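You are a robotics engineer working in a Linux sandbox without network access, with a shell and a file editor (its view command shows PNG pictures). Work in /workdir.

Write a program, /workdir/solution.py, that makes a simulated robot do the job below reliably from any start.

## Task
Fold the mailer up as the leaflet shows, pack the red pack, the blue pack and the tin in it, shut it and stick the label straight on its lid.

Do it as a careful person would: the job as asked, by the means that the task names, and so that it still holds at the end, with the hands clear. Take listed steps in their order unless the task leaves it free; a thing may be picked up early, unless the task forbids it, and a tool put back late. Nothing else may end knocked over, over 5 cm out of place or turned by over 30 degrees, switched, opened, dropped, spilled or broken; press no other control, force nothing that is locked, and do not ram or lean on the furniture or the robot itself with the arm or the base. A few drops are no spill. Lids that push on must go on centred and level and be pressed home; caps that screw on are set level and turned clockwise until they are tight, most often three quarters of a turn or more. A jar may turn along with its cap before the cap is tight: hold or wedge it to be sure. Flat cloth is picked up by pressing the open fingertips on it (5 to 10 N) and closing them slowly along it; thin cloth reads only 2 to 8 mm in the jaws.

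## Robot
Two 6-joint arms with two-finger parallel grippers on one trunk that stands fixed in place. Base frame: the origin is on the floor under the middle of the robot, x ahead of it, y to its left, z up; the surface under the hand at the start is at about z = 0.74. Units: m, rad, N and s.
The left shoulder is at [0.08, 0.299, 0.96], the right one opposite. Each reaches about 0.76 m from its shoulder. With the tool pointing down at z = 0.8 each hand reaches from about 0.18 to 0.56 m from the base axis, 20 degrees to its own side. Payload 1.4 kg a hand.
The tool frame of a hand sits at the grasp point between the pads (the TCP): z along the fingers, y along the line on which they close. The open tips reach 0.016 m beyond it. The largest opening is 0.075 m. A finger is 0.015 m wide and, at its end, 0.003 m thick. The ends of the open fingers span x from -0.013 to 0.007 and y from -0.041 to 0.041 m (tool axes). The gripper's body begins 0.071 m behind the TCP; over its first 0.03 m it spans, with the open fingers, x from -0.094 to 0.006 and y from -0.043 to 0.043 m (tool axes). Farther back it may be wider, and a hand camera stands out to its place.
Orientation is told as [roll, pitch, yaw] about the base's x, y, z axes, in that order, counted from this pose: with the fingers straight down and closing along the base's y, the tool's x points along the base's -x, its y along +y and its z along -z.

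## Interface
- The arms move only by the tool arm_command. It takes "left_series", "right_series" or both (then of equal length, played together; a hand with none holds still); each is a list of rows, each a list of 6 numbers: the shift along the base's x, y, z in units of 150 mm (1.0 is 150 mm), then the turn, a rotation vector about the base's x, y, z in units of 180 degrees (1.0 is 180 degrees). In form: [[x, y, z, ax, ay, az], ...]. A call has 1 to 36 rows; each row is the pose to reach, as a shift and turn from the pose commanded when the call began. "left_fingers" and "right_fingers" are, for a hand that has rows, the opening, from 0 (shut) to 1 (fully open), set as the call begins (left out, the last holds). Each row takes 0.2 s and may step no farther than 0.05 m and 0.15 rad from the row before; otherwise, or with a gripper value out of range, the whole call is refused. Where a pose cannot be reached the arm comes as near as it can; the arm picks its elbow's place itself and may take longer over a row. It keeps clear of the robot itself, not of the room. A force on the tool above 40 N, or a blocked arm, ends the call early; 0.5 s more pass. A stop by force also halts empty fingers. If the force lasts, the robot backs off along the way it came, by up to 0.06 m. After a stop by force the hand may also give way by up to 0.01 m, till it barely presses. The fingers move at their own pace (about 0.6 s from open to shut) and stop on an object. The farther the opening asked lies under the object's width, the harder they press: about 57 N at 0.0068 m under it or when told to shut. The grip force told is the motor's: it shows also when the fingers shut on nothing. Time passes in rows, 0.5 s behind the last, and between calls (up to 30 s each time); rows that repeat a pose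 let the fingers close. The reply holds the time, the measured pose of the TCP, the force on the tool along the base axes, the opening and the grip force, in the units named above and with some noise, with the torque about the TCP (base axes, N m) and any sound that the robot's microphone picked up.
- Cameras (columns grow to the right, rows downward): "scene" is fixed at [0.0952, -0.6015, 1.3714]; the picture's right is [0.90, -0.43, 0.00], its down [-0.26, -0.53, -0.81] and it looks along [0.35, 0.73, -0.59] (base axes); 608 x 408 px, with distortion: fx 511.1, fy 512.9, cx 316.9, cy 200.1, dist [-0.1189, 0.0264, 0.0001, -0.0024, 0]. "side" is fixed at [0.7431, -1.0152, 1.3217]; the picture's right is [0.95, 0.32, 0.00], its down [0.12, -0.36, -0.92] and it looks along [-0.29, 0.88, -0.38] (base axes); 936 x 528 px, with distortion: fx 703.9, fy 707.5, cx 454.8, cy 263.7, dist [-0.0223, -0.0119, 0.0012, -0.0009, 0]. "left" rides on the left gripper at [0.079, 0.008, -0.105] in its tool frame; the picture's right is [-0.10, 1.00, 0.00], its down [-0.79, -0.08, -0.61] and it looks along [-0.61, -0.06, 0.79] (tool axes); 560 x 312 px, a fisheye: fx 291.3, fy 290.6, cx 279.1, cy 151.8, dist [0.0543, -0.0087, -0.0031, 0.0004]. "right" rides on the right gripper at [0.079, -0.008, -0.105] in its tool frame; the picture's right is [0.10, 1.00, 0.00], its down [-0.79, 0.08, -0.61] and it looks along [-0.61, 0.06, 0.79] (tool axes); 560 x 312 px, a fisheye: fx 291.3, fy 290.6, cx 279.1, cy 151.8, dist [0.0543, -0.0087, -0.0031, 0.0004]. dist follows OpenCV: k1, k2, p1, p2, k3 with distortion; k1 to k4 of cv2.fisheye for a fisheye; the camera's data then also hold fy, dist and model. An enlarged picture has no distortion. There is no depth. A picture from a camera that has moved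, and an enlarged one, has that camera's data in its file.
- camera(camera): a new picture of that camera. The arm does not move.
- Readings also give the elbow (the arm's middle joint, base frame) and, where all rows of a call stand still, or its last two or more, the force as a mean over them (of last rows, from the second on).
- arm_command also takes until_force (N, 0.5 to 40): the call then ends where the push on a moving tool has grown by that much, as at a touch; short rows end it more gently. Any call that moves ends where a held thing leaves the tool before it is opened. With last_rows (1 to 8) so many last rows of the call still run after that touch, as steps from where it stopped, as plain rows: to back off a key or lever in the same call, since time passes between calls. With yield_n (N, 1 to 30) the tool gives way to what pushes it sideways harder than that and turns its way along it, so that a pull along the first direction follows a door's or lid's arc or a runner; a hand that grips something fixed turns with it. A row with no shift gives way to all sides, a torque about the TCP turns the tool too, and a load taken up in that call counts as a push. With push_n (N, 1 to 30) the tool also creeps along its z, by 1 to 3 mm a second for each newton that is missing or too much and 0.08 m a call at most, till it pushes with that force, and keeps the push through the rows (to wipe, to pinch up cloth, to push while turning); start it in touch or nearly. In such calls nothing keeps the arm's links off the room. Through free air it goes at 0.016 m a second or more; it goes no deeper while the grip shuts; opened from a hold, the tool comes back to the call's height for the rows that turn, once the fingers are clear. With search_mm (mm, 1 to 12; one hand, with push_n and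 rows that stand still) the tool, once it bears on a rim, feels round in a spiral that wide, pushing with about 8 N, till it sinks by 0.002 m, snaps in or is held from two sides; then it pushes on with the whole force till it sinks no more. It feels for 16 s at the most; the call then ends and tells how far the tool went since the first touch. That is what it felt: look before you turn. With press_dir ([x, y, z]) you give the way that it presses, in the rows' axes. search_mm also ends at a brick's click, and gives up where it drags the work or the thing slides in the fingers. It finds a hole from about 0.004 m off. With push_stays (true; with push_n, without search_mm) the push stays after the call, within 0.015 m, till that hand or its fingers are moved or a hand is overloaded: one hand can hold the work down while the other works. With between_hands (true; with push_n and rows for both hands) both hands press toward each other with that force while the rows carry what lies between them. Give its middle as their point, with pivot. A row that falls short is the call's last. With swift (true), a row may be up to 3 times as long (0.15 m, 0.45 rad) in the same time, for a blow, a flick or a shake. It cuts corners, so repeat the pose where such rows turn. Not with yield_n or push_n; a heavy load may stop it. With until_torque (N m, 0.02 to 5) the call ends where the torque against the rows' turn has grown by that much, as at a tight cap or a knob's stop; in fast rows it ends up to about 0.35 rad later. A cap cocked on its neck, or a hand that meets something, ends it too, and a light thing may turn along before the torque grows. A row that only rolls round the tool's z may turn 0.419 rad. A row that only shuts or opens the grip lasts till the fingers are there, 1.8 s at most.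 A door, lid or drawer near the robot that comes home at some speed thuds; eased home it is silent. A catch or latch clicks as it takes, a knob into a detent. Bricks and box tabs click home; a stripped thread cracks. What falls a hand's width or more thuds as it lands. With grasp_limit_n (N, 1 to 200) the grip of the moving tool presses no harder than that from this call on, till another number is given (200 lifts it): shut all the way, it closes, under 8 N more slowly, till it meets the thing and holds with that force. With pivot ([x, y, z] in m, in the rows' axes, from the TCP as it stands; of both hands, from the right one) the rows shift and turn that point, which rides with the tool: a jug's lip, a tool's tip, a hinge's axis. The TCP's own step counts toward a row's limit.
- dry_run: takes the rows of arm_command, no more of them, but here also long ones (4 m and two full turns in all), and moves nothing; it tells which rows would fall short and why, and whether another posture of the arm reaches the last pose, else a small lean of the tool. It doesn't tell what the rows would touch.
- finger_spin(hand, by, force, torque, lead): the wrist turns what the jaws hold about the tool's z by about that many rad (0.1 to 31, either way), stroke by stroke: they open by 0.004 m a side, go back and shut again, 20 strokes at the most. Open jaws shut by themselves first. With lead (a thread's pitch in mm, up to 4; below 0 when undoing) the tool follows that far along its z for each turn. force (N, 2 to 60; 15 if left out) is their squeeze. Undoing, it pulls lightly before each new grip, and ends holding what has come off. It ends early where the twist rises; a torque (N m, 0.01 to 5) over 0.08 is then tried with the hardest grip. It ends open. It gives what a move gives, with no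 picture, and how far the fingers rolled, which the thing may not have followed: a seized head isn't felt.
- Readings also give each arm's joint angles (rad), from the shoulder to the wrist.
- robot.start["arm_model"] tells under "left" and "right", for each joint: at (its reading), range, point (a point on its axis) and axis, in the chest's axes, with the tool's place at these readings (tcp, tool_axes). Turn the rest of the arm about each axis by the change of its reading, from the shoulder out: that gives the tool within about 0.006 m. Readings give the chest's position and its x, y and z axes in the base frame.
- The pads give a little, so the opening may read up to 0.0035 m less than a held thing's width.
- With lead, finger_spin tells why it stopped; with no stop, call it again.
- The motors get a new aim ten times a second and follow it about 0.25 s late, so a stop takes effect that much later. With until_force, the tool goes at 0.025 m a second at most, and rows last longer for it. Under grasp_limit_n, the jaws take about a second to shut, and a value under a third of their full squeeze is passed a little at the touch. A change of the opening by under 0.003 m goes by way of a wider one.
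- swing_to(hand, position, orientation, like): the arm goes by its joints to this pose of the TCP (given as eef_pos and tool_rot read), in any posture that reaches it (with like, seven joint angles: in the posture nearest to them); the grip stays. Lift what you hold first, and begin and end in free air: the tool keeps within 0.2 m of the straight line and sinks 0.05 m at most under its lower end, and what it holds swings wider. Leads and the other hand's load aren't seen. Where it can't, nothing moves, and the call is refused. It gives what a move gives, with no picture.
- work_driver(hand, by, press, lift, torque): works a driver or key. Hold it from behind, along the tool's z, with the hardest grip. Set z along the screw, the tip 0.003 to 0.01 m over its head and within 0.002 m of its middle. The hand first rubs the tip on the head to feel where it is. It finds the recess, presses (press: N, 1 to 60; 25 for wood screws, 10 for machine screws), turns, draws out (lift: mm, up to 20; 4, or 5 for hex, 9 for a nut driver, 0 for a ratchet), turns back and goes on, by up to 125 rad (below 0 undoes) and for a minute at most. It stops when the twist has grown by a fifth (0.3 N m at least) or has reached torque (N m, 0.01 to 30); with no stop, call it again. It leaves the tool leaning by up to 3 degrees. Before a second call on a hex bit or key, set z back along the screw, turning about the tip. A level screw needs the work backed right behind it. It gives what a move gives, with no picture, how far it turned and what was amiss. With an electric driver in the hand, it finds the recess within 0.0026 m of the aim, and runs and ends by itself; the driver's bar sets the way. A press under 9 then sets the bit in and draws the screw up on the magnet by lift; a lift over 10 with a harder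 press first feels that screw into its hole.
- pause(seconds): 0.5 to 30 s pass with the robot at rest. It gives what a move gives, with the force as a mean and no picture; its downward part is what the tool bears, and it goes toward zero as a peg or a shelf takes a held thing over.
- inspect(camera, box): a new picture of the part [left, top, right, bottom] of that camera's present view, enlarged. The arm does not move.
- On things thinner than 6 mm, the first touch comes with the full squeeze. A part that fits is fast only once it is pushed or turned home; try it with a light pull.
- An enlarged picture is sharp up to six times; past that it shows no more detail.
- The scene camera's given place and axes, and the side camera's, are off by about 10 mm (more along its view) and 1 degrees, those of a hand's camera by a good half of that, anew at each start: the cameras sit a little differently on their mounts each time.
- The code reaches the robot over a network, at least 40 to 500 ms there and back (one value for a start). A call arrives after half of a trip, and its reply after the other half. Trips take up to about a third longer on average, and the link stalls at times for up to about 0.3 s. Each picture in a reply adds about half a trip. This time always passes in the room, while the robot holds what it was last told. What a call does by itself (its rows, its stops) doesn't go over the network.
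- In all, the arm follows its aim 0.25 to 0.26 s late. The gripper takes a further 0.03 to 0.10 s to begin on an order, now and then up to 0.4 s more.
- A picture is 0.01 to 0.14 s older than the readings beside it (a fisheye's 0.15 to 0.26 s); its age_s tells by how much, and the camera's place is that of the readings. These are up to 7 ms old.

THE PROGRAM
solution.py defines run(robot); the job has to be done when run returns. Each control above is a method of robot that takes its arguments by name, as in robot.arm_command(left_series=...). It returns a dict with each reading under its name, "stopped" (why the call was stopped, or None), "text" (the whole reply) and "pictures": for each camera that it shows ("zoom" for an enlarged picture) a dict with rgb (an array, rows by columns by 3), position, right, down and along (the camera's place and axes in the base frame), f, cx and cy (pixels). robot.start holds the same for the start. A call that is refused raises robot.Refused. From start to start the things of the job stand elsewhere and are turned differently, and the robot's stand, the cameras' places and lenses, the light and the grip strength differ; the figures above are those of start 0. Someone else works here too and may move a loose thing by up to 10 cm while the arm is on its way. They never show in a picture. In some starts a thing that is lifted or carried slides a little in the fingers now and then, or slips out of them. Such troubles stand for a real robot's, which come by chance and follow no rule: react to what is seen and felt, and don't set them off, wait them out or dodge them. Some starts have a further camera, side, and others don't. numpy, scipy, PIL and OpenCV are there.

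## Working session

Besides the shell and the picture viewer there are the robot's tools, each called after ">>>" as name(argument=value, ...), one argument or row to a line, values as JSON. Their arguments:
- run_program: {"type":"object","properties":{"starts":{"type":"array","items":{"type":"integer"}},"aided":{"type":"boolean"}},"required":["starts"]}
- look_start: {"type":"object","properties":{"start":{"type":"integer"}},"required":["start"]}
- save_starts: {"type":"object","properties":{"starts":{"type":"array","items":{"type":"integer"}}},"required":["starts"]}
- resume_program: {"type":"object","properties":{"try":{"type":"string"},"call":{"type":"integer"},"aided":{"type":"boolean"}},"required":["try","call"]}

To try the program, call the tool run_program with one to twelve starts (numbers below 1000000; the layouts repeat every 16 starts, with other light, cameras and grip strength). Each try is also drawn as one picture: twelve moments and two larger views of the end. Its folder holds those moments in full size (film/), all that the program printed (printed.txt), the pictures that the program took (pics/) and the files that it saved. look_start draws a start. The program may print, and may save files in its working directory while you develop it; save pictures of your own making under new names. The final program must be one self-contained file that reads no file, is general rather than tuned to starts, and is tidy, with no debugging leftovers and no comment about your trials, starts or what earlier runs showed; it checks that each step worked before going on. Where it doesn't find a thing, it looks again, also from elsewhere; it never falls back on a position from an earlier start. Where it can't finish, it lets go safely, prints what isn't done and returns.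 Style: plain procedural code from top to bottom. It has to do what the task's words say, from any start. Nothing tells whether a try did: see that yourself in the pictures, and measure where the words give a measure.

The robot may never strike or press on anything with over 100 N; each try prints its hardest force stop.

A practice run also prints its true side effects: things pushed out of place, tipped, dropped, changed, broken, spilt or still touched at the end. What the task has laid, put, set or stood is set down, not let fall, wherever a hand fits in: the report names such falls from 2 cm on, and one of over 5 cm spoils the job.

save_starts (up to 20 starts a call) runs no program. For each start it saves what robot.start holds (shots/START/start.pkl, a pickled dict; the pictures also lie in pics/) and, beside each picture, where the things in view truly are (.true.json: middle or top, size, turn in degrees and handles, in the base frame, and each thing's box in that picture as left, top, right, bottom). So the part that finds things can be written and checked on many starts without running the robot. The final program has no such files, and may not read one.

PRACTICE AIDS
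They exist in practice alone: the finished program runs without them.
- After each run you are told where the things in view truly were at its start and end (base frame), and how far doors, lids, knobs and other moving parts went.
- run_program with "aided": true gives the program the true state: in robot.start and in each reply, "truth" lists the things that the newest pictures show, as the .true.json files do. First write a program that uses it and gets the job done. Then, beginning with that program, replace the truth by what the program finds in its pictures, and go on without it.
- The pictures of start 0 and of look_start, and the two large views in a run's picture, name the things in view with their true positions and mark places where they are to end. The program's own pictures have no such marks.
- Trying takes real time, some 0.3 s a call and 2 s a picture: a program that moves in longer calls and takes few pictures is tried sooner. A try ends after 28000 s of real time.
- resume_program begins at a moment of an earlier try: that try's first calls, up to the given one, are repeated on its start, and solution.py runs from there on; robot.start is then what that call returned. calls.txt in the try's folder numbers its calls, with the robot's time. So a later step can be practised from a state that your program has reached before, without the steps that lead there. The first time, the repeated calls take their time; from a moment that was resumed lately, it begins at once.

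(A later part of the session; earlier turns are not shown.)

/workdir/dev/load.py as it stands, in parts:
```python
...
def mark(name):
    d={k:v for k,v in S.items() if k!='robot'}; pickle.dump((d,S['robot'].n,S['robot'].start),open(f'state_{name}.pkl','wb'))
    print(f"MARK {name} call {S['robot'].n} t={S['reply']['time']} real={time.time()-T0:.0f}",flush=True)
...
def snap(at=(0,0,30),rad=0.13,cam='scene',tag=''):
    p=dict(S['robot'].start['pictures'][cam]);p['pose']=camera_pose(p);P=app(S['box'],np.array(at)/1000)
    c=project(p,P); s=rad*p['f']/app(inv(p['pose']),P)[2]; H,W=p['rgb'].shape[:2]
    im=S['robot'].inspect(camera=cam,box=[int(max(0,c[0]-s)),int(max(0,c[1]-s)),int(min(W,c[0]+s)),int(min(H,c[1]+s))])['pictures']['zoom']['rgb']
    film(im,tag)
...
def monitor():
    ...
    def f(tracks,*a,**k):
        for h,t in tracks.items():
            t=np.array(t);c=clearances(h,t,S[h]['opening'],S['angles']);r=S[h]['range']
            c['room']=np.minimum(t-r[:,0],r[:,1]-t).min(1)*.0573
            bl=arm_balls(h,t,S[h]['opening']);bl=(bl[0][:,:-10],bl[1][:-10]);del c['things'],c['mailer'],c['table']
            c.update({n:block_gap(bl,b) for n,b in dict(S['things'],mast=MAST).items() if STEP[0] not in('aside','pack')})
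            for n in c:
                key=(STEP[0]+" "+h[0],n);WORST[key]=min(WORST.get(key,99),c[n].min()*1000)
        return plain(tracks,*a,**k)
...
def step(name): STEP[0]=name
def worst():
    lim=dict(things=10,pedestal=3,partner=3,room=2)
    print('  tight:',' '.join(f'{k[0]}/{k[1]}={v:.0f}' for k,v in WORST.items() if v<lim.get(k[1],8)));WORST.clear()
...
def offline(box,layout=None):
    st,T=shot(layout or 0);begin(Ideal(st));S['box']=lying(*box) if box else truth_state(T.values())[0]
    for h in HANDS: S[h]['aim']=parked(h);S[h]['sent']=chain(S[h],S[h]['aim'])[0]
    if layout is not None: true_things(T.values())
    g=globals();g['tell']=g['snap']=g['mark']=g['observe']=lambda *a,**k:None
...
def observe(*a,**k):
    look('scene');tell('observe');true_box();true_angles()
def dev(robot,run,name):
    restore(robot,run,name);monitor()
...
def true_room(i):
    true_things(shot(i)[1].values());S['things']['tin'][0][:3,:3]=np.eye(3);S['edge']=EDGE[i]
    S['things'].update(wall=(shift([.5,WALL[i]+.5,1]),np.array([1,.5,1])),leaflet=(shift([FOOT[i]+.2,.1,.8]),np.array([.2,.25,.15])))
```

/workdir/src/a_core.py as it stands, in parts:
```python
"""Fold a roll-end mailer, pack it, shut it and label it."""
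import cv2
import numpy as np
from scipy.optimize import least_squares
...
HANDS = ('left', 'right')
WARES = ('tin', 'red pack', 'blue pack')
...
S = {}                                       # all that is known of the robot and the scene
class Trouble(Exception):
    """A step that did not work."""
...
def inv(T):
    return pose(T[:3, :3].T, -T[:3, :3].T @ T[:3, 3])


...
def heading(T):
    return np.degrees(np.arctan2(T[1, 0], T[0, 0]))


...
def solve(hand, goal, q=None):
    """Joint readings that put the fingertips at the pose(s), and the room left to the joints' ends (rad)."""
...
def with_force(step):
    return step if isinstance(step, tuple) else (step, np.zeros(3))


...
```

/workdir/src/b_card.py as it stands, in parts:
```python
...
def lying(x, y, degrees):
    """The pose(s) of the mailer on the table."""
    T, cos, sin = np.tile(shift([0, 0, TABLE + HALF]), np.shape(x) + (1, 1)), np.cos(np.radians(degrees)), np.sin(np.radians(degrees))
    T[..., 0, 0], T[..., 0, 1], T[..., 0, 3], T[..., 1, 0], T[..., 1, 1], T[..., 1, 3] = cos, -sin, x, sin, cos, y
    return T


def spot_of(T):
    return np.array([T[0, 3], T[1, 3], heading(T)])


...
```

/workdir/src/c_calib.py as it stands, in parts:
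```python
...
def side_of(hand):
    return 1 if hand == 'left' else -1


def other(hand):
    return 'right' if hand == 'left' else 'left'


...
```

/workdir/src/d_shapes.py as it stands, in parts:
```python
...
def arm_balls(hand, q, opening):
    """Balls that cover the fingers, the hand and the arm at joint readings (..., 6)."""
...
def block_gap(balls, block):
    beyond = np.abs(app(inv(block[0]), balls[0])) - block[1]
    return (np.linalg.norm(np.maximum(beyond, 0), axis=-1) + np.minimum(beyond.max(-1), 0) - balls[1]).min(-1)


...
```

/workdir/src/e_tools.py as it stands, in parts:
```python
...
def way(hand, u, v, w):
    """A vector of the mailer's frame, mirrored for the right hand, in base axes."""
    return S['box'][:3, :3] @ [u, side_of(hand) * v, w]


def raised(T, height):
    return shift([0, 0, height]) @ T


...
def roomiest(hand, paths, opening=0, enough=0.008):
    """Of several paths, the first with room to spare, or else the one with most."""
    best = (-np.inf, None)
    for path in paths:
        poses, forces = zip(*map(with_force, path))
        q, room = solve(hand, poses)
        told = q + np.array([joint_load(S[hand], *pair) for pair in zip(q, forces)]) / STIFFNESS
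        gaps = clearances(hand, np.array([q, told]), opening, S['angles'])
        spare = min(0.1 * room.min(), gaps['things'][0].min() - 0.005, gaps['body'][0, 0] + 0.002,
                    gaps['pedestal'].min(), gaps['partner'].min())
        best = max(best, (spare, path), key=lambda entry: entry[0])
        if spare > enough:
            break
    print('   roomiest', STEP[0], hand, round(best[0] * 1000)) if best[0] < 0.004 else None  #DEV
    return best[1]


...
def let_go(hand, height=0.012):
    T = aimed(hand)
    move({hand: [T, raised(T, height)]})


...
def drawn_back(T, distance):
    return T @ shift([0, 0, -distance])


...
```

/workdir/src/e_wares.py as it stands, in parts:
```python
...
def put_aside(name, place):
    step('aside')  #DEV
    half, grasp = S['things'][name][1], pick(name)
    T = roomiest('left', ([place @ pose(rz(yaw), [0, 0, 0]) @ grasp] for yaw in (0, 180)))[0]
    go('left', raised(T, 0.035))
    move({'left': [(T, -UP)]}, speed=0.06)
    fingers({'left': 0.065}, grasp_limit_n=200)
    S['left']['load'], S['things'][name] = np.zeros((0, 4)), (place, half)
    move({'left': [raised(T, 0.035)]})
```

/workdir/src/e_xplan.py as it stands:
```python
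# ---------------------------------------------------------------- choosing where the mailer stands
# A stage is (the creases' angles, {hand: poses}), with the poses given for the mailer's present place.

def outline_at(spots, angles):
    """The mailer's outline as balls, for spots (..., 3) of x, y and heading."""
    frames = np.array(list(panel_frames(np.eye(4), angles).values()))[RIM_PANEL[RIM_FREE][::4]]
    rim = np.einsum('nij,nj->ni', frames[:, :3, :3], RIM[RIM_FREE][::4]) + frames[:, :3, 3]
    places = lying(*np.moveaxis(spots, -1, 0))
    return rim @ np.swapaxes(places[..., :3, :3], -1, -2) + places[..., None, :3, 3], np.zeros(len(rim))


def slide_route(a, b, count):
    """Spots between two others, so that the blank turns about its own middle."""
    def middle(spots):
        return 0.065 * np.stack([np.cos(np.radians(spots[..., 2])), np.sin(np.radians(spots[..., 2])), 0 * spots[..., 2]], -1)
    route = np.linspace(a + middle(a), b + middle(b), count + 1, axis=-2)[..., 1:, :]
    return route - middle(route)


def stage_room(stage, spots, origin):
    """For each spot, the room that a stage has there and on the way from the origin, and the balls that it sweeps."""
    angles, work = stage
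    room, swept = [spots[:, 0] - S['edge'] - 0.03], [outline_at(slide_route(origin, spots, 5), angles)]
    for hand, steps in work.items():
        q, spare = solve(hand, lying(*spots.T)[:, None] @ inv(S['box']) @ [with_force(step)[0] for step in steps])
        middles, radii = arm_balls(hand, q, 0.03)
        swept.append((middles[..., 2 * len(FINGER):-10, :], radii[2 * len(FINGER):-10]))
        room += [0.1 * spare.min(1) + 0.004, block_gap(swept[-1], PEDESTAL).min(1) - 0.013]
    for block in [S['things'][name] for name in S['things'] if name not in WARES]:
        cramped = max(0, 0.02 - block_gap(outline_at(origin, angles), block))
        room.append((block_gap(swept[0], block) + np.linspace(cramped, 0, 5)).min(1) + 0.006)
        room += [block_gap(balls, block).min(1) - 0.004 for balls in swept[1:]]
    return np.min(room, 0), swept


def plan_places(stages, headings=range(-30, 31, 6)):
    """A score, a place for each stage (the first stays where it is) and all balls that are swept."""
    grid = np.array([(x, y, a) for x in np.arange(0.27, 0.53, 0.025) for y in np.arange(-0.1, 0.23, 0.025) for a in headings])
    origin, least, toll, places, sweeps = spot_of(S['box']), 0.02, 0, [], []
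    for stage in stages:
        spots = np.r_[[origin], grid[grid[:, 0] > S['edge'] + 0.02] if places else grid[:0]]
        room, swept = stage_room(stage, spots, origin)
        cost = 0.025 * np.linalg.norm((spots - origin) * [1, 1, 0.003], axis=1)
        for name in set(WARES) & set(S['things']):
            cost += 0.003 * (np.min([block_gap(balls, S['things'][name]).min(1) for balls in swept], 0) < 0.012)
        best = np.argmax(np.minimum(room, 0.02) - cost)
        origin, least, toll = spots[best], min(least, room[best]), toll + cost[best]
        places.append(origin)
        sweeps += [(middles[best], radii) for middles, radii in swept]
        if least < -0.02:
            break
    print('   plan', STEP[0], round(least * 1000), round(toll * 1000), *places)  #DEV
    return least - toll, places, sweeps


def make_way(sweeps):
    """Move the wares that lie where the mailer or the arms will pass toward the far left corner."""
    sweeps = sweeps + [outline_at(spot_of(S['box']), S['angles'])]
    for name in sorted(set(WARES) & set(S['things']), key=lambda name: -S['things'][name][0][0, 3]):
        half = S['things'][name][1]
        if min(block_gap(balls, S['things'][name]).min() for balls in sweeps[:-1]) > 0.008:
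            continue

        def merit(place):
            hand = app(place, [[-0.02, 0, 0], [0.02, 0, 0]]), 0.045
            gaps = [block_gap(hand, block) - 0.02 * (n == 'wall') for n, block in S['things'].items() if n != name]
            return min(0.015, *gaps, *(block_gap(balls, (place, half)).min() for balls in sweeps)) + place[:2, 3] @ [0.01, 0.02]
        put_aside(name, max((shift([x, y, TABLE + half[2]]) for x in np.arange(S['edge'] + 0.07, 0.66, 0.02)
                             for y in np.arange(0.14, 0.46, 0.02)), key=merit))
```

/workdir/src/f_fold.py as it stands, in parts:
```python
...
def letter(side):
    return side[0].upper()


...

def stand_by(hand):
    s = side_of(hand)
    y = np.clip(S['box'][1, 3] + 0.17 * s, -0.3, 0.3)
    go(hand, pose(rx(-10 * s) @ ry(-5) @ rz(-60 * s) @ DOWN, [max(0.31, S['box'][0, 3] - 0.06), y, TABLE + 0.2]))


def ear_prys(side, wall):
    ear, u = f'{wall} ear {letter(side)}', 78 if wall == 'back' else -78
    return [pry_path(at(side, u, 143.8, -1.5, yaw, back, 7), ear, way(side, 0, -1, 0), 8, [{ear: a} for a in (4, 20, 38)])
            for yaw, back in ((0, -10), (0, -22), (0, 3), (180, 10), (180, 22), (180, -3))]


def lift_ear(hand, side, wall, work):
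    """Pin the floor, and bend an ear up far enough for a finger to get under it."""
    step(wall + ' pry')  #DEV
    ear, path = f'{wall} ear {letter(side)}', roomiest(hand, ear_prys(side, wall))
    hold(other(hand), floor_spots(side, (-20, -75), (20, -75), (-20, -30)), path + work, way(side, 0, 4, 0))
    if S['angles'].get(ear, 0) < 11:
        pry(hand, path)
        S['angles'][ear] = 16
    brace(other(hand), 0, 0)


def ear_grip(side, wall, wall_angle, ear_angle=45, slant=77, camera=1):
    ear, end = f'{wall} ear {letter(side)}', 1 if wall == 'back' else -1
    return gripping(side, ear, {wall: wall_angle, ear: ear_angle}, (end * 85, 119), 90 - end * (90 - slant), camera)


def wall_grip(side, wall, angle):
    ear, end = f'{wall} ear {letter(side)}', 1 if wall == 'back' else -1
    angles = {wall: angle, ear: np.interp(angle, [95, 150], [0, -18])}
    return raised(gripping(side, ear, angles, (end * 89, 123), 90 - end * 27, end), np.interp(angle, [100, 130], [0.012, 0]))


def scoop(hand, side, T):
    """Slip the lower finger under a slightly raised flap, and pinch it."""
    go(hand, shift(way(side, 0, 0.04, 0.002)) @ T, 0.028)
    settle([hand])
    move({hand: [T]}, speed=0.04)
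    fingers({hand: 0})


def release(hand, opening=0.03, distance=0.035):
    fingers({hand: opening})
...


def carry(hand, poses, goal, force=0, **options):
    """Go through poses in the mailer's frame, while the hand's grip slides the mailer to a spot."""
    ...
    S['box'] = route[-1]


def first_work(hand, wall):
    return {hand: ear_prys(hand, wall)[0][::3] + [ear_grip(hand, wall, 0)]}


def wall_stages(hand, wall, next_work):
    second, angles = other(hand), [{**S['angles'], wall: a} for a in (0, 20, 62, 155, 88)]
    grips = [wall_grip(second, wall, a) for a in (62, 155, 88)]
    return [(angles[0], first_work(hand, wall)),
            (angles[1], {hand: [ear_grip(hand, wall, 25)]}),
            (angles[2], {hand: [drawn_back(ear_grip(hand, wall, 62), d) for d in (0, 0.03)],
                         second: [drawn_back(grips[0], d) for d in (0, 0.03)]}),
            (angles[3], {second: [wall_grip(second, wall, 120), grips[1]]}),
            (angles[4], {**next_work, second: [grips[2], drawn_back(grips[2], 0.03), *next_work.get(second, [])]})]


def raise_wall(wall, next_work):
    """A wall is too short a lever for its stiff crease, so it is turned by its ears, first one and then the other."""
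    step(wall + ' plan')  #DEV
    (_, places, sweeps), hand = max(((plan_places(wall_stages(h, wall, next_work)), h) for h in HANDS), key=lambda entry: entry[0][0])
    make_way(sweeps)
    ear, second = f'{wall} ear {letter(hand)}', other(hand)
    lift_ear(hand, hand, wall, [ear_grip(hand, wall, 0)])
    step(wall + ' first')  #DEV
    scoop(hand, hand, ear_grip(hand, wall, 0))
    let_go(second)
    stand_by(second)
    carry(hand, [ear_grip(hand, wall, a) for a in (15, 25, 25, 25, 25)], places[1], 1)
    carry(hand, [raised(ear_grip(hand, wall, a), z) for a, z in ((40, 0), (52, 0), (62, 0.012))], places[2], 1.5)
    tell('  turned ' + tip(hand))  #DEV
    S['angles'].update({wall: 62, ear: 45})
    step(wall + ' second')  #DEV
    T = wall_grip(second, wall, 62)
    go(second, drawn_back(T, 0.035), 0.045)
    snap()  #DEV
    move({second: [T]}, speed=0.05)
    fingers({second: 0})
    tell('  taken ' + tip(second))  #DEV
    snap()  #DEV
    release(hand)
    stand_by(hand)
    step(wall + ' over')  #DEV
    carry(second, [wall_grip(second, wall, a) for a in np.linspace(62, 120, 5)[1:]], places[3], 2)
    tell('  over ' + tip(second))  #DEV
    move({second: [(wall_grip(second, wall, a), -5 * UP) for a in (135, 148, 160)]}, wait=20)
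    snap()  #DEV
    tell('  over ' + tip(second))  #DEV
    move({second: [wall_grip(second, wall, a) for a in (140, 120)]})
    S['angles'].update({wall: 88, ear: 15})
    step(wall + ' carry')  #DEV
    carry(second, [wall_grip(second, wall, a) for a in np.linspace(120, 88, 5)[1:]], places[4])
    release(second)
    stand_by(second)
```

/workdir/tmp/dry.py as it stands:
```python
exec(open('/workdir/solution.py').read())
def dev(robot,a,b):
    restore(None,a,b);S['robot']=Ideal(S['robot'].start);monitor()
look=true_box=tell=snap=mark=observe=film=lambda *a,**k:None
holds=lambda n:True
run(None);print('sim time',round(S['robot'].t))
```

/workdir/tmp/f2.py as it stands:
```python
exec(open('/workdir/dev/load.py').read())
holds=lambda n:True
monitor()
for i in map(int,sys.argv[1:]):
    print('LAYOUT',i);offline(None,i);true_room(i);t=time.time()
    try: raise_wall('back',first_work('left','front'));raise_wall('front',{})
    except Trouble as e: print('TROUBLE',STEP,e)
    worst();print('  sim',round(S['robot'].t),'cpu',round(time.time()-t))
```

```bash
cd /workdir; sed -i "s/del c\['things'\],c\['mailer'\],c\['table'\]/del c['things'],c['mailer'],c['table'],c['body']/" dev/load.py; cat > tmp/f3.py <<'E'
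exec(open('/workdir/dev/load.py').read())
def rm(h,steps):
    q,r=solve(h,[with_force(s)[0] for s in steps]);m,ra=arm_balls(h,q,.03);n=(m[:,56:-10],ra[56:-10]);rg=S[h]['range']
    d={'J%d'%(np.minimum(q-rg[:,0],rg[:,1]-q).min(0).argmin()+1):.1*r.min()+.004,'P':block_gap(n,PEDESTAL).min()-.013,**{k[0].upper():block_gap(n,S['things'][k]).min()-.004 for k in('feeder','wall','leaflet')}}
    k=min(d,key=d.get);return d[k],k
for i in range(16):
    offline(None,i);true_room(i);out=''
    for w in('back','front'):
      for h in HANDS:
        side=h if abs(heading(S['box']))<90 else other(h)
        a=max(rm(h,p[::3]) for p in ear_prys(side,w));b=rm(h,[ear_grip(side,w,0)]);c=max(rm(h,[ear_grip(side,w,0,45,s,cam)])+(s*cam,) for s in(60,77,90,105,120) for cam in(1,-1))
        out+=' |%s%s %4.0f%-2s %4.0f%-2s %3.0f%-2s(%4d)'%(w[0],h[0],a[0]*1000,a[1],b[0]*1000,b[1],c[0]*1000,c[1],c[2])
    print('%2d %4.0f'%(i,heading(S['box'])),out)
E
python3 tmp/f3.py
```

```text
 0  -11  |bl   89J4  -66J4  94J5( 120) |br   28F   -50F   20F ( 120) |fl   28P    11P   80J5( 105) |fr  -17P   -39P    6F ( 120)
 1  -17  |bl   76J4   21L   94J3( 120) |br   12P   -50F    7P ( 120) |fl  -21P   -26P   51J4( 120) |fr  -42P   -50J4 -46P ( 120)
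 2   -7  |bl   81J4   47J4  79J5(  90) |br   41P    74F   86P (  90) |fl  -28P   -39P   48P ( 120) |fr  -24P   -39P   -8P ( 120)
 3  -17  |bl   85J4   15L   80J5( 120) |br   26P    35F   43F (  60) |fl  -26P   -33P   45J4( 120) |fr  -42P   -50P  -44P (-120)
 4  -28  |bl  102J4 -349J4  67J5( 120) |br -176J4   93J5  98J6(  90) |fl   84J3   50J4  50J4(  77) |fr -136J4  -39P   34P ( 120)
 5  -16  |bl   82J4 -282J4  92J5( 120) |br   12F   -32F  -10J6(-120) |fl   46J4   47P   78P (  90) |fr  -10P   -39P   -3P ( 105)
 6   35  |bl   18P    14P   48P (  60) |br   84F  -276J4  61L ( 120) |fl  -42P   -66P  -48P ( 120) |fr   19P     4F   28F ( 105)
 7  -15  |bl  104J5 -304J4  73J5( 120) |br -145J4   60F   63F ( 120) |fl   84J4   78J5  78J5(  77) |fr    2J4  -13P   68J5( 120)
 8  140  |bl   96J4 -330J6  67J5( -60) |br   10J4  -10P   68F (-120) |fl -381J4 -479J4 -220J6( 120) |fr    7J4  -16J6  54F (-120)
 9 -132  |bl   14J4  -15P   61P (-120) |br   83J4  -52J6  55J4( -60) |fl   18J4   -1J6  87J5( -77) |fr -407J4 -503J4 -244J6( 120)
10    8  |bl   87J3   63J4  85J5( 105) |br   61J4   12J4  46F ( 120) |fl   -4P   -39P   52P ( 120) |fr   27P     1P   70P ( 105)
11   64  |bl    6J4   55J3  77J3(  60) |br -446J4 -612J4 -360J4(-120) |fl    9J4    3J6  40P ( 120) |fr   19L  -356J4  -2J4( -60)
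12   16  |bl   75J4   77J5  82J5(  90) |br   34F  -249J4   7F (  90) |fl  -15P   -39P   19P ( 120) |fr   37P    31P   38F (  90)
13  -18  |bl   35J4 -441J4  83J5( 120) |br    7F   -15F   -6J6(-120) |fl   97J5   77J5  79J5(  60) |fr   34P    23F   23F (  77)
14  -24  |bl  102J5 -350J4  76J5( 120) |br   30J4  -12F   18F ( 120) |fl   76P    77J5  77J5(  77) |fr   14P   -39P   42P ( 120)
15 -116  |bl   24J4   -6P   48J3(-120) |br -297J4 -305J4 -102J6(  60) |fl   26J4   15J6  67J3( -77) |fr -553J4 -626J4 -432J4( 120)
```

```bash
cd /workdir; python3 - <<'E'
p='src/e_xplan.py';s=open(p).read()
i,j=s.index('def stage_room'),s.index('def make_way')
s=s[:i]+'''def stage_room(stage, spots, origin):
    """For each spot, the room that a stage has there and on the way from the origin, and the balls that it sweeps."""
    angles, work = stage
    room, swept = [spots[:, 0] - S['edge'] - 0.03], [outline_at(slide_route(origin, spots, 5), angles)]
    for hand, steps in work.items():
        q, spare = solve(hand, lying(*spots.T)[:, None] @ inv(S['box']) @ [with_force(step)[0] for step in steps])
        middles, radii = arm_balls(hand, q, 0.03)
        swept.append((middles[..., 2 * len(FINGER):-10, :], radii[2 * len(FINGER):-10]))
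        room += [0.1 * spare.min(1) + 0.004, block_gap(swept[-1], PEDESTAL).min(1) - 0.02]
    for block in [S['things'][name] for name in S['things'] if name not in WARES]:
        cramped = np.maximum(0, 0.02 - block_gap(outline_at(origin, angles), block)) * (np.ndim(origin) == 1)
        room.append((block_gap(swept[0], block) + np.linspace(cramped, 0, 5, axis=-1)).min(1) + 0.006)
        room += [block_gap(balls, block).min(1) - 0.004 for balls in swept[1:]]
    return np.min(room, 0), swept


def spot_grid(origin):
    headings = np.linspace(min(-30, origin[2]), max(30, origin[2]), 11)
    return np.array([origin] + [(x, y, a) for x in np.arange(max(0.27, S['edge'] + 0.04), 0.53, 0.025)
                                for y in np.arange(-0.1, 0.23, 0.025) for a in headings])


def plan_places(stages, dislike=0):
    """A score, a spot for each stage (for the first, the present one) and all balls that are swept."""
    origin, least, toll, places, sweeps = spot_of(S['box']), 0.02, 0, [], []
    for stage in stages:
        spots = spot_grid(origin) if places else origin[None]
        room, swept = stage_room(stage, spots, origin)
        cost = 0.025 * np.linalg.norm((spots - origin) * [1, 1, 0.003], axis=1) + (dislike if places else 0)
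        for name in set(WARES) & set(S['things']):
            cost += 0.003 * (np.min([block_gap(balls, S['things'][name]).min(1) for balls in swept], 0) < 0.012)
        best = np.argmax(np.minimum(room, 0.02) + 20 * np.minimum(room - 0.008, 0) - cost)
        origin, least, toll = spots[best], min(least, room[best]), toll + cost[best]
        places.append(origin)
        sweeps += [(middles[best], radii) for middles, radii in swept]
        if least < -0.008:
            return -np.inf, None, None
    return least - toll, places, sweeps


def best_plan(choices, dislike=0):
    """Of {choice: stages}, the best choice and its spots; the wares are moved out of its way."""
    plans = {choice: plan_places(stages, dislike) for choice, stages in choices.items()}
    choice = max(plans, key=lambda choice: plans[choice][0])
    if plans[choice][1] is None:
        raise Trouble('there is no room to work on the mailer')
    print('   plan', STEP[0], choice, round(plans[choice][0] * 1000), *plans[choice][1])  #DEV
    make_way(plans[choice][2])
    return choice, plans[choice][1]


'''+s[j:]
open(p,'w').write(s)
p='src/f_fold.py';s=open(p).read()
s=s.replace('''    (_, places, sweeps), hand = max(((plan_places(wall_stages(h, wall, next_work)), h) for h in HANDS), key=lambda entry: entry[0][0])
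    make_way(sweeps)
''','''    bring_round([(S['angles'], first_work(h, wall)) for h in HANDS])
    hand, places = best_plan({h: wall_stages(h, wall, next_work) for h in HANDS})
''')
s=s.replace('''def first_work(hand, wall):
    return {hand: ear_prys(hand, wall)[0][::3] + [ear_grip(hand, wall, 0)]}
''','''def lifted(side, wall):
    return S['angles'].get(f'{wall} ear {letter(side)}', 0) > 10


def first_work(hand, wall):
    return {hand: [ear_grip(hand, wall, 0)] + ([] if lifted(hand, wall) else ear_prys(hand, wall)[0][::3])}


def bring_round(stages):
    """Slide the blank about by its ears until it lies where one of these stages has room."""
    for _ in range(5):
        spots, choices = spot_grid(spot_of(S['box'])), {}
        room = np.max([stage_room(stage, spots, spots)[0] for stage in stages], 0)
        if room[0] > 0.002:
            return
        step('round')  #DEV
        for hand, side, wall in product(HANDS, HANDS, [w for w in ('back', 'front') if S['angles'].get(w, 0) < 10]):
            prying = [] if lifted(side, wall) else roomiest(hand, ear_prys(side, wall))[::3]
            for style in product((60, 90, 120), (1, -1)):
                grip = ear_grip(side, wall, 0, 45, *style)
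                choices[hand, side, wall, style] = [(S['angles'], {hand: [grip] + prying}), (S['angles'], {hand: [grip]})]
        dislike = 0.03 * (room < 0.018) + 0.0006 * np.maximum(0, np.abs(spots[:, 2]) - 20)
        (hand, side, wall, style), places = best_plan(choices, dislike)
        grip = ear_grip(side, wall, 0, 45, *style)
        lift_ear(hand, side, wall, [grip])
        scoop(hand, side, grip)
        let_go(other(hand))
        stand_by(other(hand), lying(*places[1]))
        carry(hand, [grip] * 8, places[1])
        release(hand)
        stand_by(hand)
        observe()
''')
s=s.replace("    if S['angles'].get(ear, 0) < 11:\n","    if not lifted(side, wall):\n")
s=s.replace('''def stand_by(hand):
    s = side_of(hand)
    y = np.clip(S['box'][1, 3] + 0.17 * s, -0.3, 0.3)''','''def stand_by(hand, goal=None):
    s = side_of(hand)
    y = s * min(0.3, 0.17 + max(s * S['box'][1, 3], -1 if goal is None else s * goal[1, 3] + 0.1))''')
open(p,'w').write(s)
p='src/a_core.py';s=open(p).read()
s=s.replace('import cv2\n','from itertools import product\n\nimport cv2\n')
open(p,'w').write(s)
p='src/e_tools.py';s=open(p).read()
s=s.replace("if best[0] < 0.004 else None  #DEV","if best[0] < 0.002 and STEP[0]!='round' else None  #DEV")
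open(p,'w').write(s)
p='src/e_wares.py';s=open(p).read()
s=s.replace("    step('aside')  #DEV","    step('aside');print('   aside',name,place[:2,3])  #DEV")
open(p,'w').write(s)
E
(timeout 280 python3 tmp/f2.py 0 1 3 6 8 9 > tmp/o1.txt 2>&1 &  timeout 280 python3 tmp/f2.py 11 12 13 15 4 > tmp/o2.txt 2>&1; wait); cat tmp/o1.txt tmp/o2.txt | sed 's/  */ /g'
```

```text
LAYOUT 0
 plan round ('left', 'left', 'back', (90, 1)) 20 [ 0.35 -0.01 -11.4 ] [ 0.35 -0.03 -6. ]
 plan round ('left', 'left', 'back', (90, 1)) 20 [ 0.35 -0.03 -6. ] [ 0.35 -0.03 0. ]
 plan round ('left', 'left', 'back', (90, 1)) 20 [ 0.35 -0.03 0. ] [ 0.35 -0.03 6. ]
 plan round ('left', 'left', 'back', (90, 1)) 20 [ 0.35 -0.03 6. ] [ 0.35 -0.03 12. ]
 plan round ('left', 'left', 'back', (60, 1)) 19 [ 0.35 -0.03 12. ] [ 0.32 -0.03 12. ]
 plan back pry left 13 [ 0.32 -0.03 12. ] [ 0.32 -0.03 12. ] [ 0.3 -0. -6. ] [ 0.32 0.12 12. ] [0.32 0.07 0. ]
TROUBLE ['round'] there is no room to work on the mailer
 tight: 
 sim 203 cpu 45
LAYOUT 1
 plan back plan left 4 [ 0.29 -0.08 -17. ] [ 0.29 -0.08 -17. ] [ 0.27 -0.08 -24. ] [0.35 0.05 6. ] [ 0.4 0.07 -18. ]
 aside red pack [0.56 0.4 ]
 plan front plan left 15 [ 0.4 0.07 -18. ] [ 0.4 0.07 -18. ] [0.4 0.07 6. ] [0.4 0.07 6. ] [0.4 0.07 6. ]
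 aside blue pack [0.42 0.4 ]
 tight: back pry l/partner=-15 back over r/feeder=-11
 sim 177 cpu 20
LAYOUT 3
 plan back plan right 13 [ 0.28 0.05 -17. ] [ 0.3 0.05 -18. ] [0.3 0.05 6. ] [ 0.4 -0. 6. ] [ 0.45 -0. 12. ]
 plan front plan left 17 [ 0.45 -0. 12. ] [ 0.45 -0. 12. ] [ 0.42 0.07 12. ] [0.4 0.1 6. ] [0.4 0.1 6. ]
 go left 4 -2
 tight: back first r/feeder=-3 front pry r/feeder=-1 front pry l/partner=-6 front first r/feeder=5
 sim 145 cpu 31
LAYOUT 6
 plan round ('right', 'right', 'back', (120, 1)) 19 [ 0.29 0.04 34.6 ] [ 0.3 0.05 15.22]
 plan round ('left', 'left', 'back', (60, 1)) 19 [ 0.3 0.05 15.22] [ 0.32 0.05 12. ]
 plan round ('left', 'left', 'back', (90, 1)) 19 [ 0.32 0.05 12. ] [ 0.32 0.05 -6. ]
 plan round ('left', 'left', 'back', (90, 1)) 18 [ 0.32 0.05 -6. ] [ 0.27 0.05 -18. ]
 plan round ('left', 'left', 'back', (120, 1)) 19 [ 0.27 0.05 -18. ] [ 0.32 0.05 -18. ]
 plan back pry right -6 [ 0.32 0.05 -18. ] [ 0.32 0.05 -18. ] [0.32 0.05 0. ] [ 0.4 -0. 6. ] [ 0.5 0.12 18. ]
 aside tin [0.56 0.4 ]
 aside red pack [0.52 0.18]
 plan front plan left 10 [ 0.5 0.12 18. ] [ 0.5 0.12 12. ] [ 0.47 0.1 18. ] [0.42 0.1 0. ] [0.42 0.1 6. ]
 tight: back pry r/partner=-3 back first r/feeder=6 back carry l/wall=7
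 sim 317 cpu 55
LAYOUT 8
 plan round ('left', 'left', 'back', (60, -1)) -8 [ 0.49 -0.02 140. ] [ 0.38 -0.03 55. ]
 roomiest back pry right -27
 go left 4 -2
 plan round ('left', 'left', 'back', (60, 1)) -13 [ 0.38 -0.03 55. ] [ 0.38 -0.03 21. ]
 plan round ('left', 'left', 'back', (60, 1)) -10 [ 0.38 -0.03 21. ] [ 0.38 -0.03 18. ]
 plan round ('left', 'left', 'back', (60, 1)) -10 [ 0.38 -0.03 18. ] [ 0.38 -0.03 18. ]
 plan round ('left', 'left', 'back', (60, 1)) -10 [ 0.38 -0.03 18. ] [ 0.38 -0.03 18. ]
TROUBLE ['back pry'] there is no room to work on the mailer
 tight: back pry r/partner=-3 back pry l/pedestal=-24 back pry l/partner=-35 back pry l/blue pack=3
 sim 155 cpu 58
LAYOUT 9
 plan round ('left', 'right', 'back', (120, 1)) -3 [ 0.47 0.04 -132. ] [ 0.38 0.02 -34.8 ]
 plan round ('left', 'left', 'back', (120, 1)) 8 [ 0.38 0.02 -34.8 ] [ 0.41 -0.1 30. ]
 plan round ('left', 'left', 'back', (60, 1)) -11 [ 0.41 -0.1 30. ] [ 0.41 -0.1 18. ]
 roomiest back pry left -19
 plan round ('left', 'left', 'back', (60, 1)) -10 [ 0.41 -0.1 18. ] [ 0.41 -0.1 18. ]
 roomiest back pry left -23
 plan round ('left', 'left', 'back', (60, 1)) -10 [ 0.41 -0.1 18. ] [ 0.41 -0.1 18. ]
 roomiest back pry left -23
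TROUBLE ['back pry'] there is no room to work on the mailer
 tight: back pry l/pedestal=-23 back pry l/partner=-21
 sim 174 cpu 69
LAYOUT 11
 plan back plan left -8 [ 0.47 0.01 64. ] [ 0.47 0.01 64. ] [ 0.52 0.07 -11.2 ] [0.52 0.12 6. ] [0.5 0.12 0. ]
 roomiest back pry left 2
 plan front plan left 2 [0.5 0.12 0. ] [0.5 0.12 0. ] [ 0.52 0.12 24. ] [ 0.47 0.2 -18. ] [ 0.47 0.22 -18. ]
TROUBLE ['front carry'] the right hand cannot reach [0.41 0.06 0.94]
 tight: back pry r/feeder=-2 back first l/red pack=6 back first r/feeder=5 back over r/feeder=-4 front pry r/feeder=-10 front pry l/partner=2 front first r/feeder=-2 front second r/room=1
 sim 145 cpu 19
LAYOUT 12
 plan back plan left 12 [ 0.35 0.04 16.07] [ 0.35 0.04 16.07] [ 0.32 0.07 -6. ] [ 0.32 0.12 12. ] [ 0.37 -0. -18. ]
 plan front plan left 16 [ 0.37 -0. -18. ] [ 0.37 -0. -18. ] [ 0.35 0.07 12. ] [0.32 0.1 6. ] [0.32 0.1 6. ]
 tight: back first l/blue pack=4 front pry l/partner=-1
 sim 144 cpu 19
LAYOUT 13
 plan round ('left', 'left', 'back', (120, 1)) 6 [ 0.46 0. -17.68] [0.43 0.02 6. ]
 aside red pack [0.65 0.42]
 roomiest aside left -67
TROUBLE ['aside'] the left hand cannot reach [0.65 0.42 0.78]
 tight: 
 sim 7 cpu 8
LAYOUT 15
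 plan round ('right', 'right', 'back', (90, -1)) -5 [ 0.48 0.12 -116. ] [ 0.35 0.05 -28.4 ]
 roomiest back pry left -5
TROUBLE ['back pry'] the right hand cannot reach [0.3 0.11 0.76]
 tight: back pry r/partner=-3
 sim 24 cpu 15
LAYOUT 4
 plan round ('left', 'left', 'back', (120, 1)) 18 [ 0.4 0.15 -28.04] [0.36 0.12 0. ]
 plan round ('left', 'left', 'back', (90, 1)) 16 [0.36 0.12 0. ] [ 0.36 -0.03 0. ]
 plan round ('left', 'left', 'back', (90, 1)) 16 [ 0.36 -0.03 0. ] [ 0.36 -0.03 24. ]
 plan round ('left', 'left', 'back', (60, 1)) -10 [ 0.36 -0.03 24. ] [ 0.36 -0.03 18. ]
 plan round ('left', 'left', 'back', (60, 1)) -10 [ 0.36 -0.03 18. ] [ 0.36 -0.03 18. ]
 plan back pry left 16 [ 0.36 -0.03 18. ] [ 0.36 -0.03 18. ] [ 0.36 -0. -6. ] [ 0.39 -0. -6. ] [ 0.36 -0. 12. ]
 plan front plan right 8 [ 0.36 -0. 12. ] [ 0.36 -0. 12. ] [ 0.36 -0. -6. ] [ 0.36 -0. -6. ] [ 0.36 -0. -6. ]
 tight: back pry l/partner=-10 back pry l/tin=6 back over r/pedestal=2 back carry r/room=2 front pry r/partner=-4
 sim 279 cpu 48
```

```bash
cd /workdir; python3 - <<'E'
p='src/e_xplan.py';s=open(p).read()
s=s.replace('''# A stage is (the creases' angles, {hand: poses}), with the poses given for the mailer's present place.''',
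'''# A stage is (the creases' angles, {hand: poses on the way to a place}, {hand: poses at that place}).
# All poses are given for the place where the mailer is now.''')
i,j=s.index("    angles, work = stage"),s.index("        middles, radii = arm_balls(hand, q, 0.03)")
s=s[:i]+'''    angles, ride, work = stage
    room, swept = [spots[:, 0] - S['edge'] - 0.03], [outline_at(slide_route(origin, spots, 5), angles)]
    for hand, steps, route in ([(h, steps, slide_route(origin, spots, len(steps))) for h, steps in ride.items()]
                               + [(h, steps, spots[:, None]) for h, steps in work.items()]):
        q, spare = solve(hand, lying(*np.moveaxis(route, -1, 0)) @ inv(S['box']) @ [with_force(step)[0] for step in steps])
'''+s[j:]
s=s.replace("S['edge'] + 0.04), 0.53, 0.025)","S['edge'] + 0.05), 0.48, 0.025)")
s=s.replace('''            return min(0.015, *gaps,''','''            gaps.append(0.54 - np.hypot(*(place[:2, 3] - S['left']['point'][0, :2])))
            return min(0.015, *gaps,''')
open(p,'w').write(s)
p='src/f_fold.py';s=open(p).read()
s=s.replace('''def bring_round(stages):
    """Slide the blank about by its ears until it lies where one of these stages has room."""''','''def bring_round(next_wall):
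    """Slide the blank about by its ears until it lies where a hand has room to begin on a wall."""''')
s=s.replace("[stage_room(stage, spots, spots)[0] for stage in stages]","[stage_room((S['angles'], {}, first_work(h, next_wall)), spots, spots)[0] for h in HANDS]")
s=s.replace("[(S['angles'], {hand: [grip] + prying}), (S['angles'], {hand: [grip]})]","[(S['angles'], {}, {hand: [grip] + prying}),\n                                                    (S['angles'], {hand: [grip] * 2}, {})]")
s=s.replace("    bring_round([(S['angles'], first_work(h, wall)) for h in HANDS])\n","    bring_round(wall)\n")
i,j=s.index("def wall_stages"),s.index("def raise_wall")
s=s[:i]+'''def wall_stages(hand, wall, next_work):
    second, angles = other(hand), [{**S['angles'], wall: a} for a in (0, 35, 120, 88)]
    rides = [[raised(ear_grip(hand, wall, a), z) for a, z in ((25, 0), (45, 0), (62, 0.012))],
             [wall_grip(second, wall, a) for a in (82, 101, 120)], [wall_grip(second, wall, a) for a in (110, 99, 88)]]
    taking, leaving = wall_grip(second, wall, 62), drawn_back(rides[2][-1], 0.035)
    return [(angles[0], {}, first_work(hand, wall)),
            (angles[1], {hand: rides[0]}, {hand: [drawn_back(rides[0][-1], 0.035)], second: [taking, drawn_back(taking, 0.035)]}),
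            (angles[2], {second: rides[1]}, {second: [wall_grip(second, wall, a) for a in (140, 160)]}),
            (angles[3], {second: rides[2]}, {**next_work, second: [leaving, *next_work.get(second, [])]})]


'''+s[j:]
s=s.replace('''    carry(hand, [ear_grip(hand, wall, a) for a in (15, 25, 25, 25, 25)], places[1], 1)
    carry(hand, [raised(ear_grip(hand, wall, a), z) for a, z in ((40, 0), (52, 0), (62, 0.012))], places[2], 1.5)
''','''    carry(hand, wall_stages(hand, wall, {})[1][1][hand], places[1], 1.5)
''')
s=s.replace("carry(second, [wall_grip(second, wall, a) for a in np.linspace(62, 120, 5)[1:]], places[3], 2)","carry(second, wall_stages(hand, wall, {})[2][1][second], places[2], 2)")
s=s.replace("carry(second, [wall_grip(second, wall, a) for a in np.linspace(120, 88, 5)[1:]], places[4])","carry(second, wall_stages(hand, wall, {})[3][1][second], places[3])")
s=s.replace("wall_stages(h, wall, next_work) for h","wall_stages(h, wall, next_work()) for h")
s=s.replace("    step(wall + ' plan')  #DEV\n    bring_round(wall)\n","    bring_round(wall)\n    step(wall + ' plan')  #DEV\n")
open(p,'w').write(s)
E
sed -i "s/first_work('left','front'));raise_wall('front',{})/lambda:first_work('left','front'));raise_wall('front',dict)/" tmp/f2.py
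cat > all16 <<'E'
#!/bin/bash
f=$1;shift;a=();b=();k=0;for i in "$@"; do if ((k%2)); then b+=($i); else a+=($i); fi; k=$((k+1)); done
(timeout 560 python3 $f ${a[@]} > tmp/o1.txt 2>&1 &  timeout 560 python3 $f ${b[@]} > tmp/o2.txt 2>&1; wait); cat tmp/o1.txt tmp/o2.txt | sed "s/  */ /g; s/'//g; s/ 0\./ ./g; s/\[ /[/g"
E
chmod +x all16; export OPENBLAS_NUM_THREADS=1; ./all16 tmp/f2.py 0 1 4 6 8 9 11 13 15 12
```

```text
LAYOUT 0
 plan round (left, left, back, (90, 1)) 20 [.35 -0.01 -11.4 ] [.35 -0.03 -6. ]
 plan back plan left 11 [.35 -0.03 -6. ] [.32 -0. -12. ] [.32 .12 12. ] [.37 -0. -18. ]
 plan front plan left 15 [.37 -0. -18. ] [.37 -0. 6. ] [.37 .05 -18. ] [.4 .05 -12. ]
 tight: front pry l/partner=-1
 sim 166 cpu 26
LAYOUT 4
 plan round (left, left, back, (120, 1)) 18 [.4 .15 -28.04] [0.35 .15 . ]
 plan back plan left 18 [0.35 .15 . ] [0.35 .15 . ] [0.35 .15 6. ] [.4 .15 -6. ]
 plan front plan left 18 [.4 .15 -6. ] [.38 .12 12. ] [.38 .12 12. ] [.38 .12 12. ]
 tight: back pry l/partner=-10 back pry l/tin=6 back first l/room=2 back first l/blue pack=8
 sim 166 cpu 18
LAYOUT 8
 plan round (right, left, front, (90, 1)) -43 [.49 -0.02 140. ] [.47 .07 72. ]
 aside tin [0.56 .42]
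 aside blue pack [0.44 .42]
 aside red pack [0.36 .34]
TROUBLE [front pry] the right hand cannot reach [.46 -0.19 .76]
 tight: 
 sim 66 cpu 12
LAYOUT 11
 plan back plan left -23 [.47 .01 64. ] [.43 .1 -1.8 ] [.46 .2 12. ] [0.46 .17 6. ]
 aside blue pack [0.3 .42]
 roomiest aside left -24
 aside red pack [0.56 .32]
 roomiest back pry left 2
 plan front plan left -3 [0.46 .17 6. ] [.43 .15 30. ] [0.46 .22 . ] [0.46 .22 . ]
TROUBLE [front carry] the right hand cannot reach [0.4 .06 .94]
 tight: aside l/pedestal=-29 back pry r/feeder=-2 back first r/feeder=5 back over r/feeder=-0 front first l/wall=-7 front second r/room=0 front second l/wall=3
 sim 166 cpu 21
LAYOUT 15
 plan round (right, right, back, (90, -1)) -34 [.48 .12 -116. ] [.41 .12 -28.4 ]
 roomiest back pry left -5
TROUBLE [back pry] the right hand cannot reach [0.3 .11 .76]
 tight: back pry r/partner=-3
 sim 24 cpu 16
LAYOUT 1
 plan back plan left -2 [.29 -0.08 -17. ] [.27 -0.08 -24. ] [.3 .12 18. ] [.4 .12 -6. ]
 aside blue pack [0.56 .4 ]
 aside tin [0.42 .4 ]
 roomiest aside left -6
 plan front plan left 18 [.4 .12 -6. ] [.4 .1 12. ] [0.4 .1 6. ] [0.4 .1 6. ]
 tight: aside l/pedestal=-10 back pry l/partner=-15 back carry r/partner=-27 front pry r/partner=1
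 sim 182 cpu 25
LAYOUT 6
 plan round (right, right, back, (120, 1)) 19 [.29 .04 34.6 ] [.3 .05 15.22]
 plan back plan left 16 [.3 .05 15.22] [0.32 .05 6. ] [.45 .07 -12. ] [.45 .07 -12. ]
 plan front plan left 16 [.45 .07 -12. ] [.42 .07 12. ] [.42 .12 -6. ] [.42 .12 -6. ]
 tight: back pry r/partner=-3
 sim 182 cpu 29
LAYOUT 9
 plan round (left, right, front, (90, 1)) -34 [.47 .04 -132. ] [.47 .15 -18.6 ]
 aside blue pack [0.56 .42]
 aside tin [0.42 .42]
 aside red pack [0.36 .34]
 plan round (left, left, back, (120, 1)) 17 [.47 .15 -18.6 ] [.44 .05 12. ]
 plan back plan left 19 [.44 .05 12. ] [0.42 .05 . ] [0.42 .05 . ] [0.42 .05 . ]
 plan front plan left 19 [0.42 .05 . ] [0.42 .02 6. ] [0.42 .02 . ] [0.42 .02 . ]
 tight: front pry l/pedestal=-1 front pry l/partner=-33 front pry l/room=0
 sim 256 cpu 35
LAYOUT 13
 plan round (left, left, back, (120, 1)) 6 [.46 . -17.68] [0.42 .02 6. ]
 aside red pack [0.45 .42]
 plan back plan left 16 [0.42 .02 6. ] [0.39 .12 6. ] [0.39 .12 6. ] [0.42 .15 . ]
 plan front plan left 16 [0.42 .15 . ] [0.39 .05 6. ] [0.39 .1 . ] [0.39 .1 . ]
 tight: back pry l/partner=-16 front first l/wall=5
 sim 177 cpu 20
LAYOUT 12
 plan back plan left 11 [.35 .04 16.07] [0.31 .07 . ] [.33 .12 12. ] [.38 .12 -12. ]
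 aside blue pack [0.56 .4 ]
 plan front plan left 17 [.38 .12 -12. ] [.38 .1 12. ] [0.36 .12 . ] [0.36 .12 . ]
 tight: 
 sim 153 cpu 17
```

```bash
cd /workdir; cat > solution.py <<'E'
exec(open('/workdir/dev/load.py').read())
def run(robot):
    dev(robot,'007_start12','cal');true_room(12);S['angles']={}
    try:
        observe()
        raise_wall('back',lambda:first_work('left','front'));observe();snap();mark('back')
        raise_wall('front',dict);observe();snap();mark('front')
    except Trouble as e: print('TROUBLE',e);snap()
    worst()
E
python3 tmp/dry.py
```

```text
   plan back plan left 11 [ 0.35  0.04 15.39] [0.31 0.07 0.  ] [ 0.33  0.12 12.  ] [  0.38   0.12 -12.  ]
   aside blue pack [0.56 0.4 ]
   plan front plan left 17 [  0.38   0.12 -12.  ] [ 0.38  0.1  12.  ] [0.36 0.12 0.  ] [0.36 0.12 0.  ]
  tight: 
sim time 153
```

>>> resume_program(
  try="007_start12",
  call=52,
  aided=true,
)

```text
start 12: the program ran to its end; ended at 289 s after 85 calls; force stops 0; side effects: none; picture: runs/046_start12/film.png
truly, at the start (base frame, m): mailer middle [0.352, 0.043, 0.741], turned -74.0 degrees; red pack middle [0.355, 0.411, 0.751], turned -101.0 degrees; mailer inside top [0.356, 0.044, 0.743], turned -74.0 degrees; blue pack middle [0.44, 0.308, 0.751], turned 23.0 degrees; tin middle [0.558, 0.309, 0.75], turned 139.0 degrees; label middle [0.511, -0.24, 0.815], turned -55.0 degrees; mailer right front ear middle [0.304, -0.093, 0.741], turned to -0.0 degrees (shut 90.0, open 0.0); mailer front wall middle [0.27, 0.02, 0.741], turned to 0.0 degrees (shut 90.0, open 0.0); mailer right outer wall middle [0.387, -0.077, 0.741], turned to -0.0 degrees (shut 90.0, open 0.0); mailer right wall top middle [0.396, -0.108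, 0.741], turned to 0.0 degrees (shut 90.0, open 0.0); mailer right inner wall middle [0.404, -0.139, 0.741], turned to 0.0 degrees (shut 90.0, open 0.0); mailer left inner wall middle [0.3, 0.225, 0.741], turned to 0.0 degrees (shut 90.0, open 0.0); mailer left wall top middle [0.309, 0.194, 0.741], turned to 0.0 degrees (shut 90.0, open 0.0); mailer left front ear middle [0.239, 0.133, 0.741], turned to -0.0 degrees (shut 90.0, open 0.0); mailer left outer wall middle [0.318, 0.163, 0.741], turned to -0.0 degrees (shut 90.0, open 0.0); mailer right back ear middle [0.465, -0.046, 0.741], turned to 0.0 degrees (shut 90.0, open 0.0)
truly, at the end (base frame, m): mailer middle [0.352, 0.124, 0.742], turned -91.0 degrees; red pack middle [0.355, 0.411, 0.751], turned -101.0 degrees; mailer inside top [0.356, 0.124, 0.743], turned -91.0 degrees; blue pack middle [0.551, 0.404, 0.751], turned 0.0 degrees; tin middle [0.558, 0.309, 0.75], turned 139.0 degrees; label middle [0.511, -0.24, 0.815], turned -55.0 degrees; mailer left lid wing middle [0.44, 0.228, 0.852], turned to 0.0 degrees (shut 90.0, open 0.0); mailer right lid wing middle [0.436, 0.017, 0.852], turned to 0.0 degrees (shut 90.0, open 0.0); mailer left front ear middle [0.293, 0.242, 0.769], turned to -2.5 degrees (shut 90.0, open 0.0); mailer right front ear middle [0.291, 0.007, 0.769], turned to 1.3 degrees (shut 90.0, open 0.0); mailer tuck flap middle [0.458, 0.122, 0.928], turned to -0.0 degrees (shut 90.0, open 0.0); mailer right inner wall middle [0.349, -0.065, 0.743], turned to 0.0 degrees (shut 90.0, open 0.0); mailer right wall top middle [0.35, -0.034, 0.742], turned to 0.1 degrees (shut 90.0, open 0.0); mailer left wall top middle [0.355, 0.281, 0.742], turned to 1.1 degrees (shut 90.0, open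 0.0); mailer left back ear middle [0.419, 0.24, 0.768], turned to -4.0 degrees (shut 90.0, open 0.0); mailer left outer wall middle [0.354, 0.249, 0.742], turned to -0.0 degrees (shut 90.0, open 0.0)
truly, parts that move: mailer right front ear turns from 90 (shut) to 0 (open) degrees: -0 at the start, -12.6 to 8.7 on the way, 1.3 at the end; mailer front wall turns from 90 (shut) to 0 (open) degrees: 0 at the start, 0 to 143.3 on the way, 82.2 at the end; mailer right outer wall turns from 90 (shut) to 0 (open) degrees: -0 at the start, -0.3 to 8.8 on the way, 0.6 at the end; mailer right wall top turns from 90 (shut) to 0 (open) degrees: 0 at the start, 0 to 0.2 on the way, 0.1 at the end; mailer right inner wall turns from 90 (shut) to 0 (open) degrees: 0 at the start, 0 to 0.1 on the way, 0 at the end; mailer left inner wall turns from 90 (shut) to 0 (open) degrees: 0 at the start, 0 to 3.3 on the way, 0.2 at the end; mailer left wall top turns from 90 (shut) to 0 (open) degrees: 0 at the start, -1 to 2.4 on the way, 1.1 at the end; mailer left front ear turns from 90 (shut) to 0 (open) degrees: -0 at the start, -16.5 to 44.2 on the way, -2.5 at the end
5. 21.] box d(-2 3 0.7) z741 tilt 0 {}
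  engaged 0.7 l at [ 75.9 145.    1. ] aim [ 78. 146.   0.] F [-0.  8.  1.] box d(-2 3 0.6) z741 tilt 0 {}
  lifted l at [ 77.2 130.5  35.7] aim [ 78. 135.  34.] F [1. 6. 4.] box d(-1 3 0.3) z741 tilt 0 {'back ear L': 41}
  turned l at [ 47.5 107.   48.1] aim [ 53. 111.  46.] F [ 1. -0.  2.] box d(-3 -7 4.0) z749 tilt 7 {'front': 2, 'back': 52, 'back ear L': 42}
  taken r at [  68.7 -125.2   38. ] aim [  72. -123.   41.] F [ 1. -1.  0.] box d(-6 -6 3.0) z750 tilt 7 {'back ear L': 42, 'back ear R': 2}
  over r at [  31.7 -119.3   30.5] aim [  44. -123.   34.] F [-0. -2.  1.] box d(-25 4 2.0) z748 tilt 4 {'back': 112, 'front ear R': 2, 'back ear R': -7, 'outer R': 1}
  over r at [  22.7 -113.1   35.3] aim [  29. -122.   20.] F [-1. -5. 12.] box d(-25 9 2.0) z764 tilt 12 {'back': 147, 'back ear L': -26, 'front ear R': 9, 'back ear R': -22, 'outer R': 9}
observe box d(-6 2 0.0) z741 tilt 0 {'lid': -1, 'front ear R': 1, 'back ear R': -1}
MARK back call 101 t=201.9 real=158
   plan front plan left 17 [  0.38   0.13 -12.61] [ 0.38  0.1  12.  ] [0.36 0.12 0.  ] [0.36 0.12 0.  ]
  hold r at [-21.9 -72.2   4.7] aim [-20. -75.   4.] F [ 0. -3. 19.] box d(-4 2 0.6) z741 tilt 0 {}
  engaged 0.6 l at [-78.2 145.5   1.1] aim [-78. 146.   0.] F [-1.  9.  4.] box d(-4 2 0.2) z741 tilt 0 {}
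  lifted l at [-80.1 134.1  33.8] aim [-78. 135.  34.] F [-0.  8.  4.] box d(-4 2 0.5) z741 tilt 0 {'front ear L': 37, 'top L': 1, 'inner L': 1, 'front ear R': 1, 'back ear R': -1}
  turned l at [-40.8 110.1  48.9] aim [-53. 111.  46.] F [-0.  1.  5.] box d(6 -2 -4.0) z749 tilt 7 {'front': 50, 'back': 78, 'front ear L': 41, 'back ear L': -4, 'top L': -1, 'front ear R': 1}
  taken r at [ -68.8 -121.8   41.6] aim [ -72. -123.   41.] F [-2. -4.  0.] box d(5 -1 -3.0) z749 tilt 7 {'front': 52, 'front ear L': 41, 'back ear L': -4, 'outer L': -1, 'top L': -1, 'inner L': 1, 'front ear R': 4}
  over r at [ -31.  -119.4   40.1] aim [ -44. -123.   34.] F [-1. -3.  3.] box d(20 4 -2.0) z751 tilt 7 {'front': 108, 'back': 75, 'front ear L': 23, 'front ear R': -5, 'back ear R': -1, 'outer R': 1}
  over r at [ -18.7 -113.9   38.7] aim [ -29. -122.   20.] F [-2. -2. 11.] box d(15 12 0.0) z754 tilt 10 {'front': 143, 'back': 75, 'front ear L': -16, 'front ear R': -13, 'back ear R': -1, 'outer R': 2}
observe box d(-3 -1 -1.0) z742 tilt 0 {'front ear L': -2, 'back ear L': -4, 'top L': 1, 'front ear R': 1, 'back ear R': -1}
MARK front call 137 t=288.0 real=271
  tight:
```

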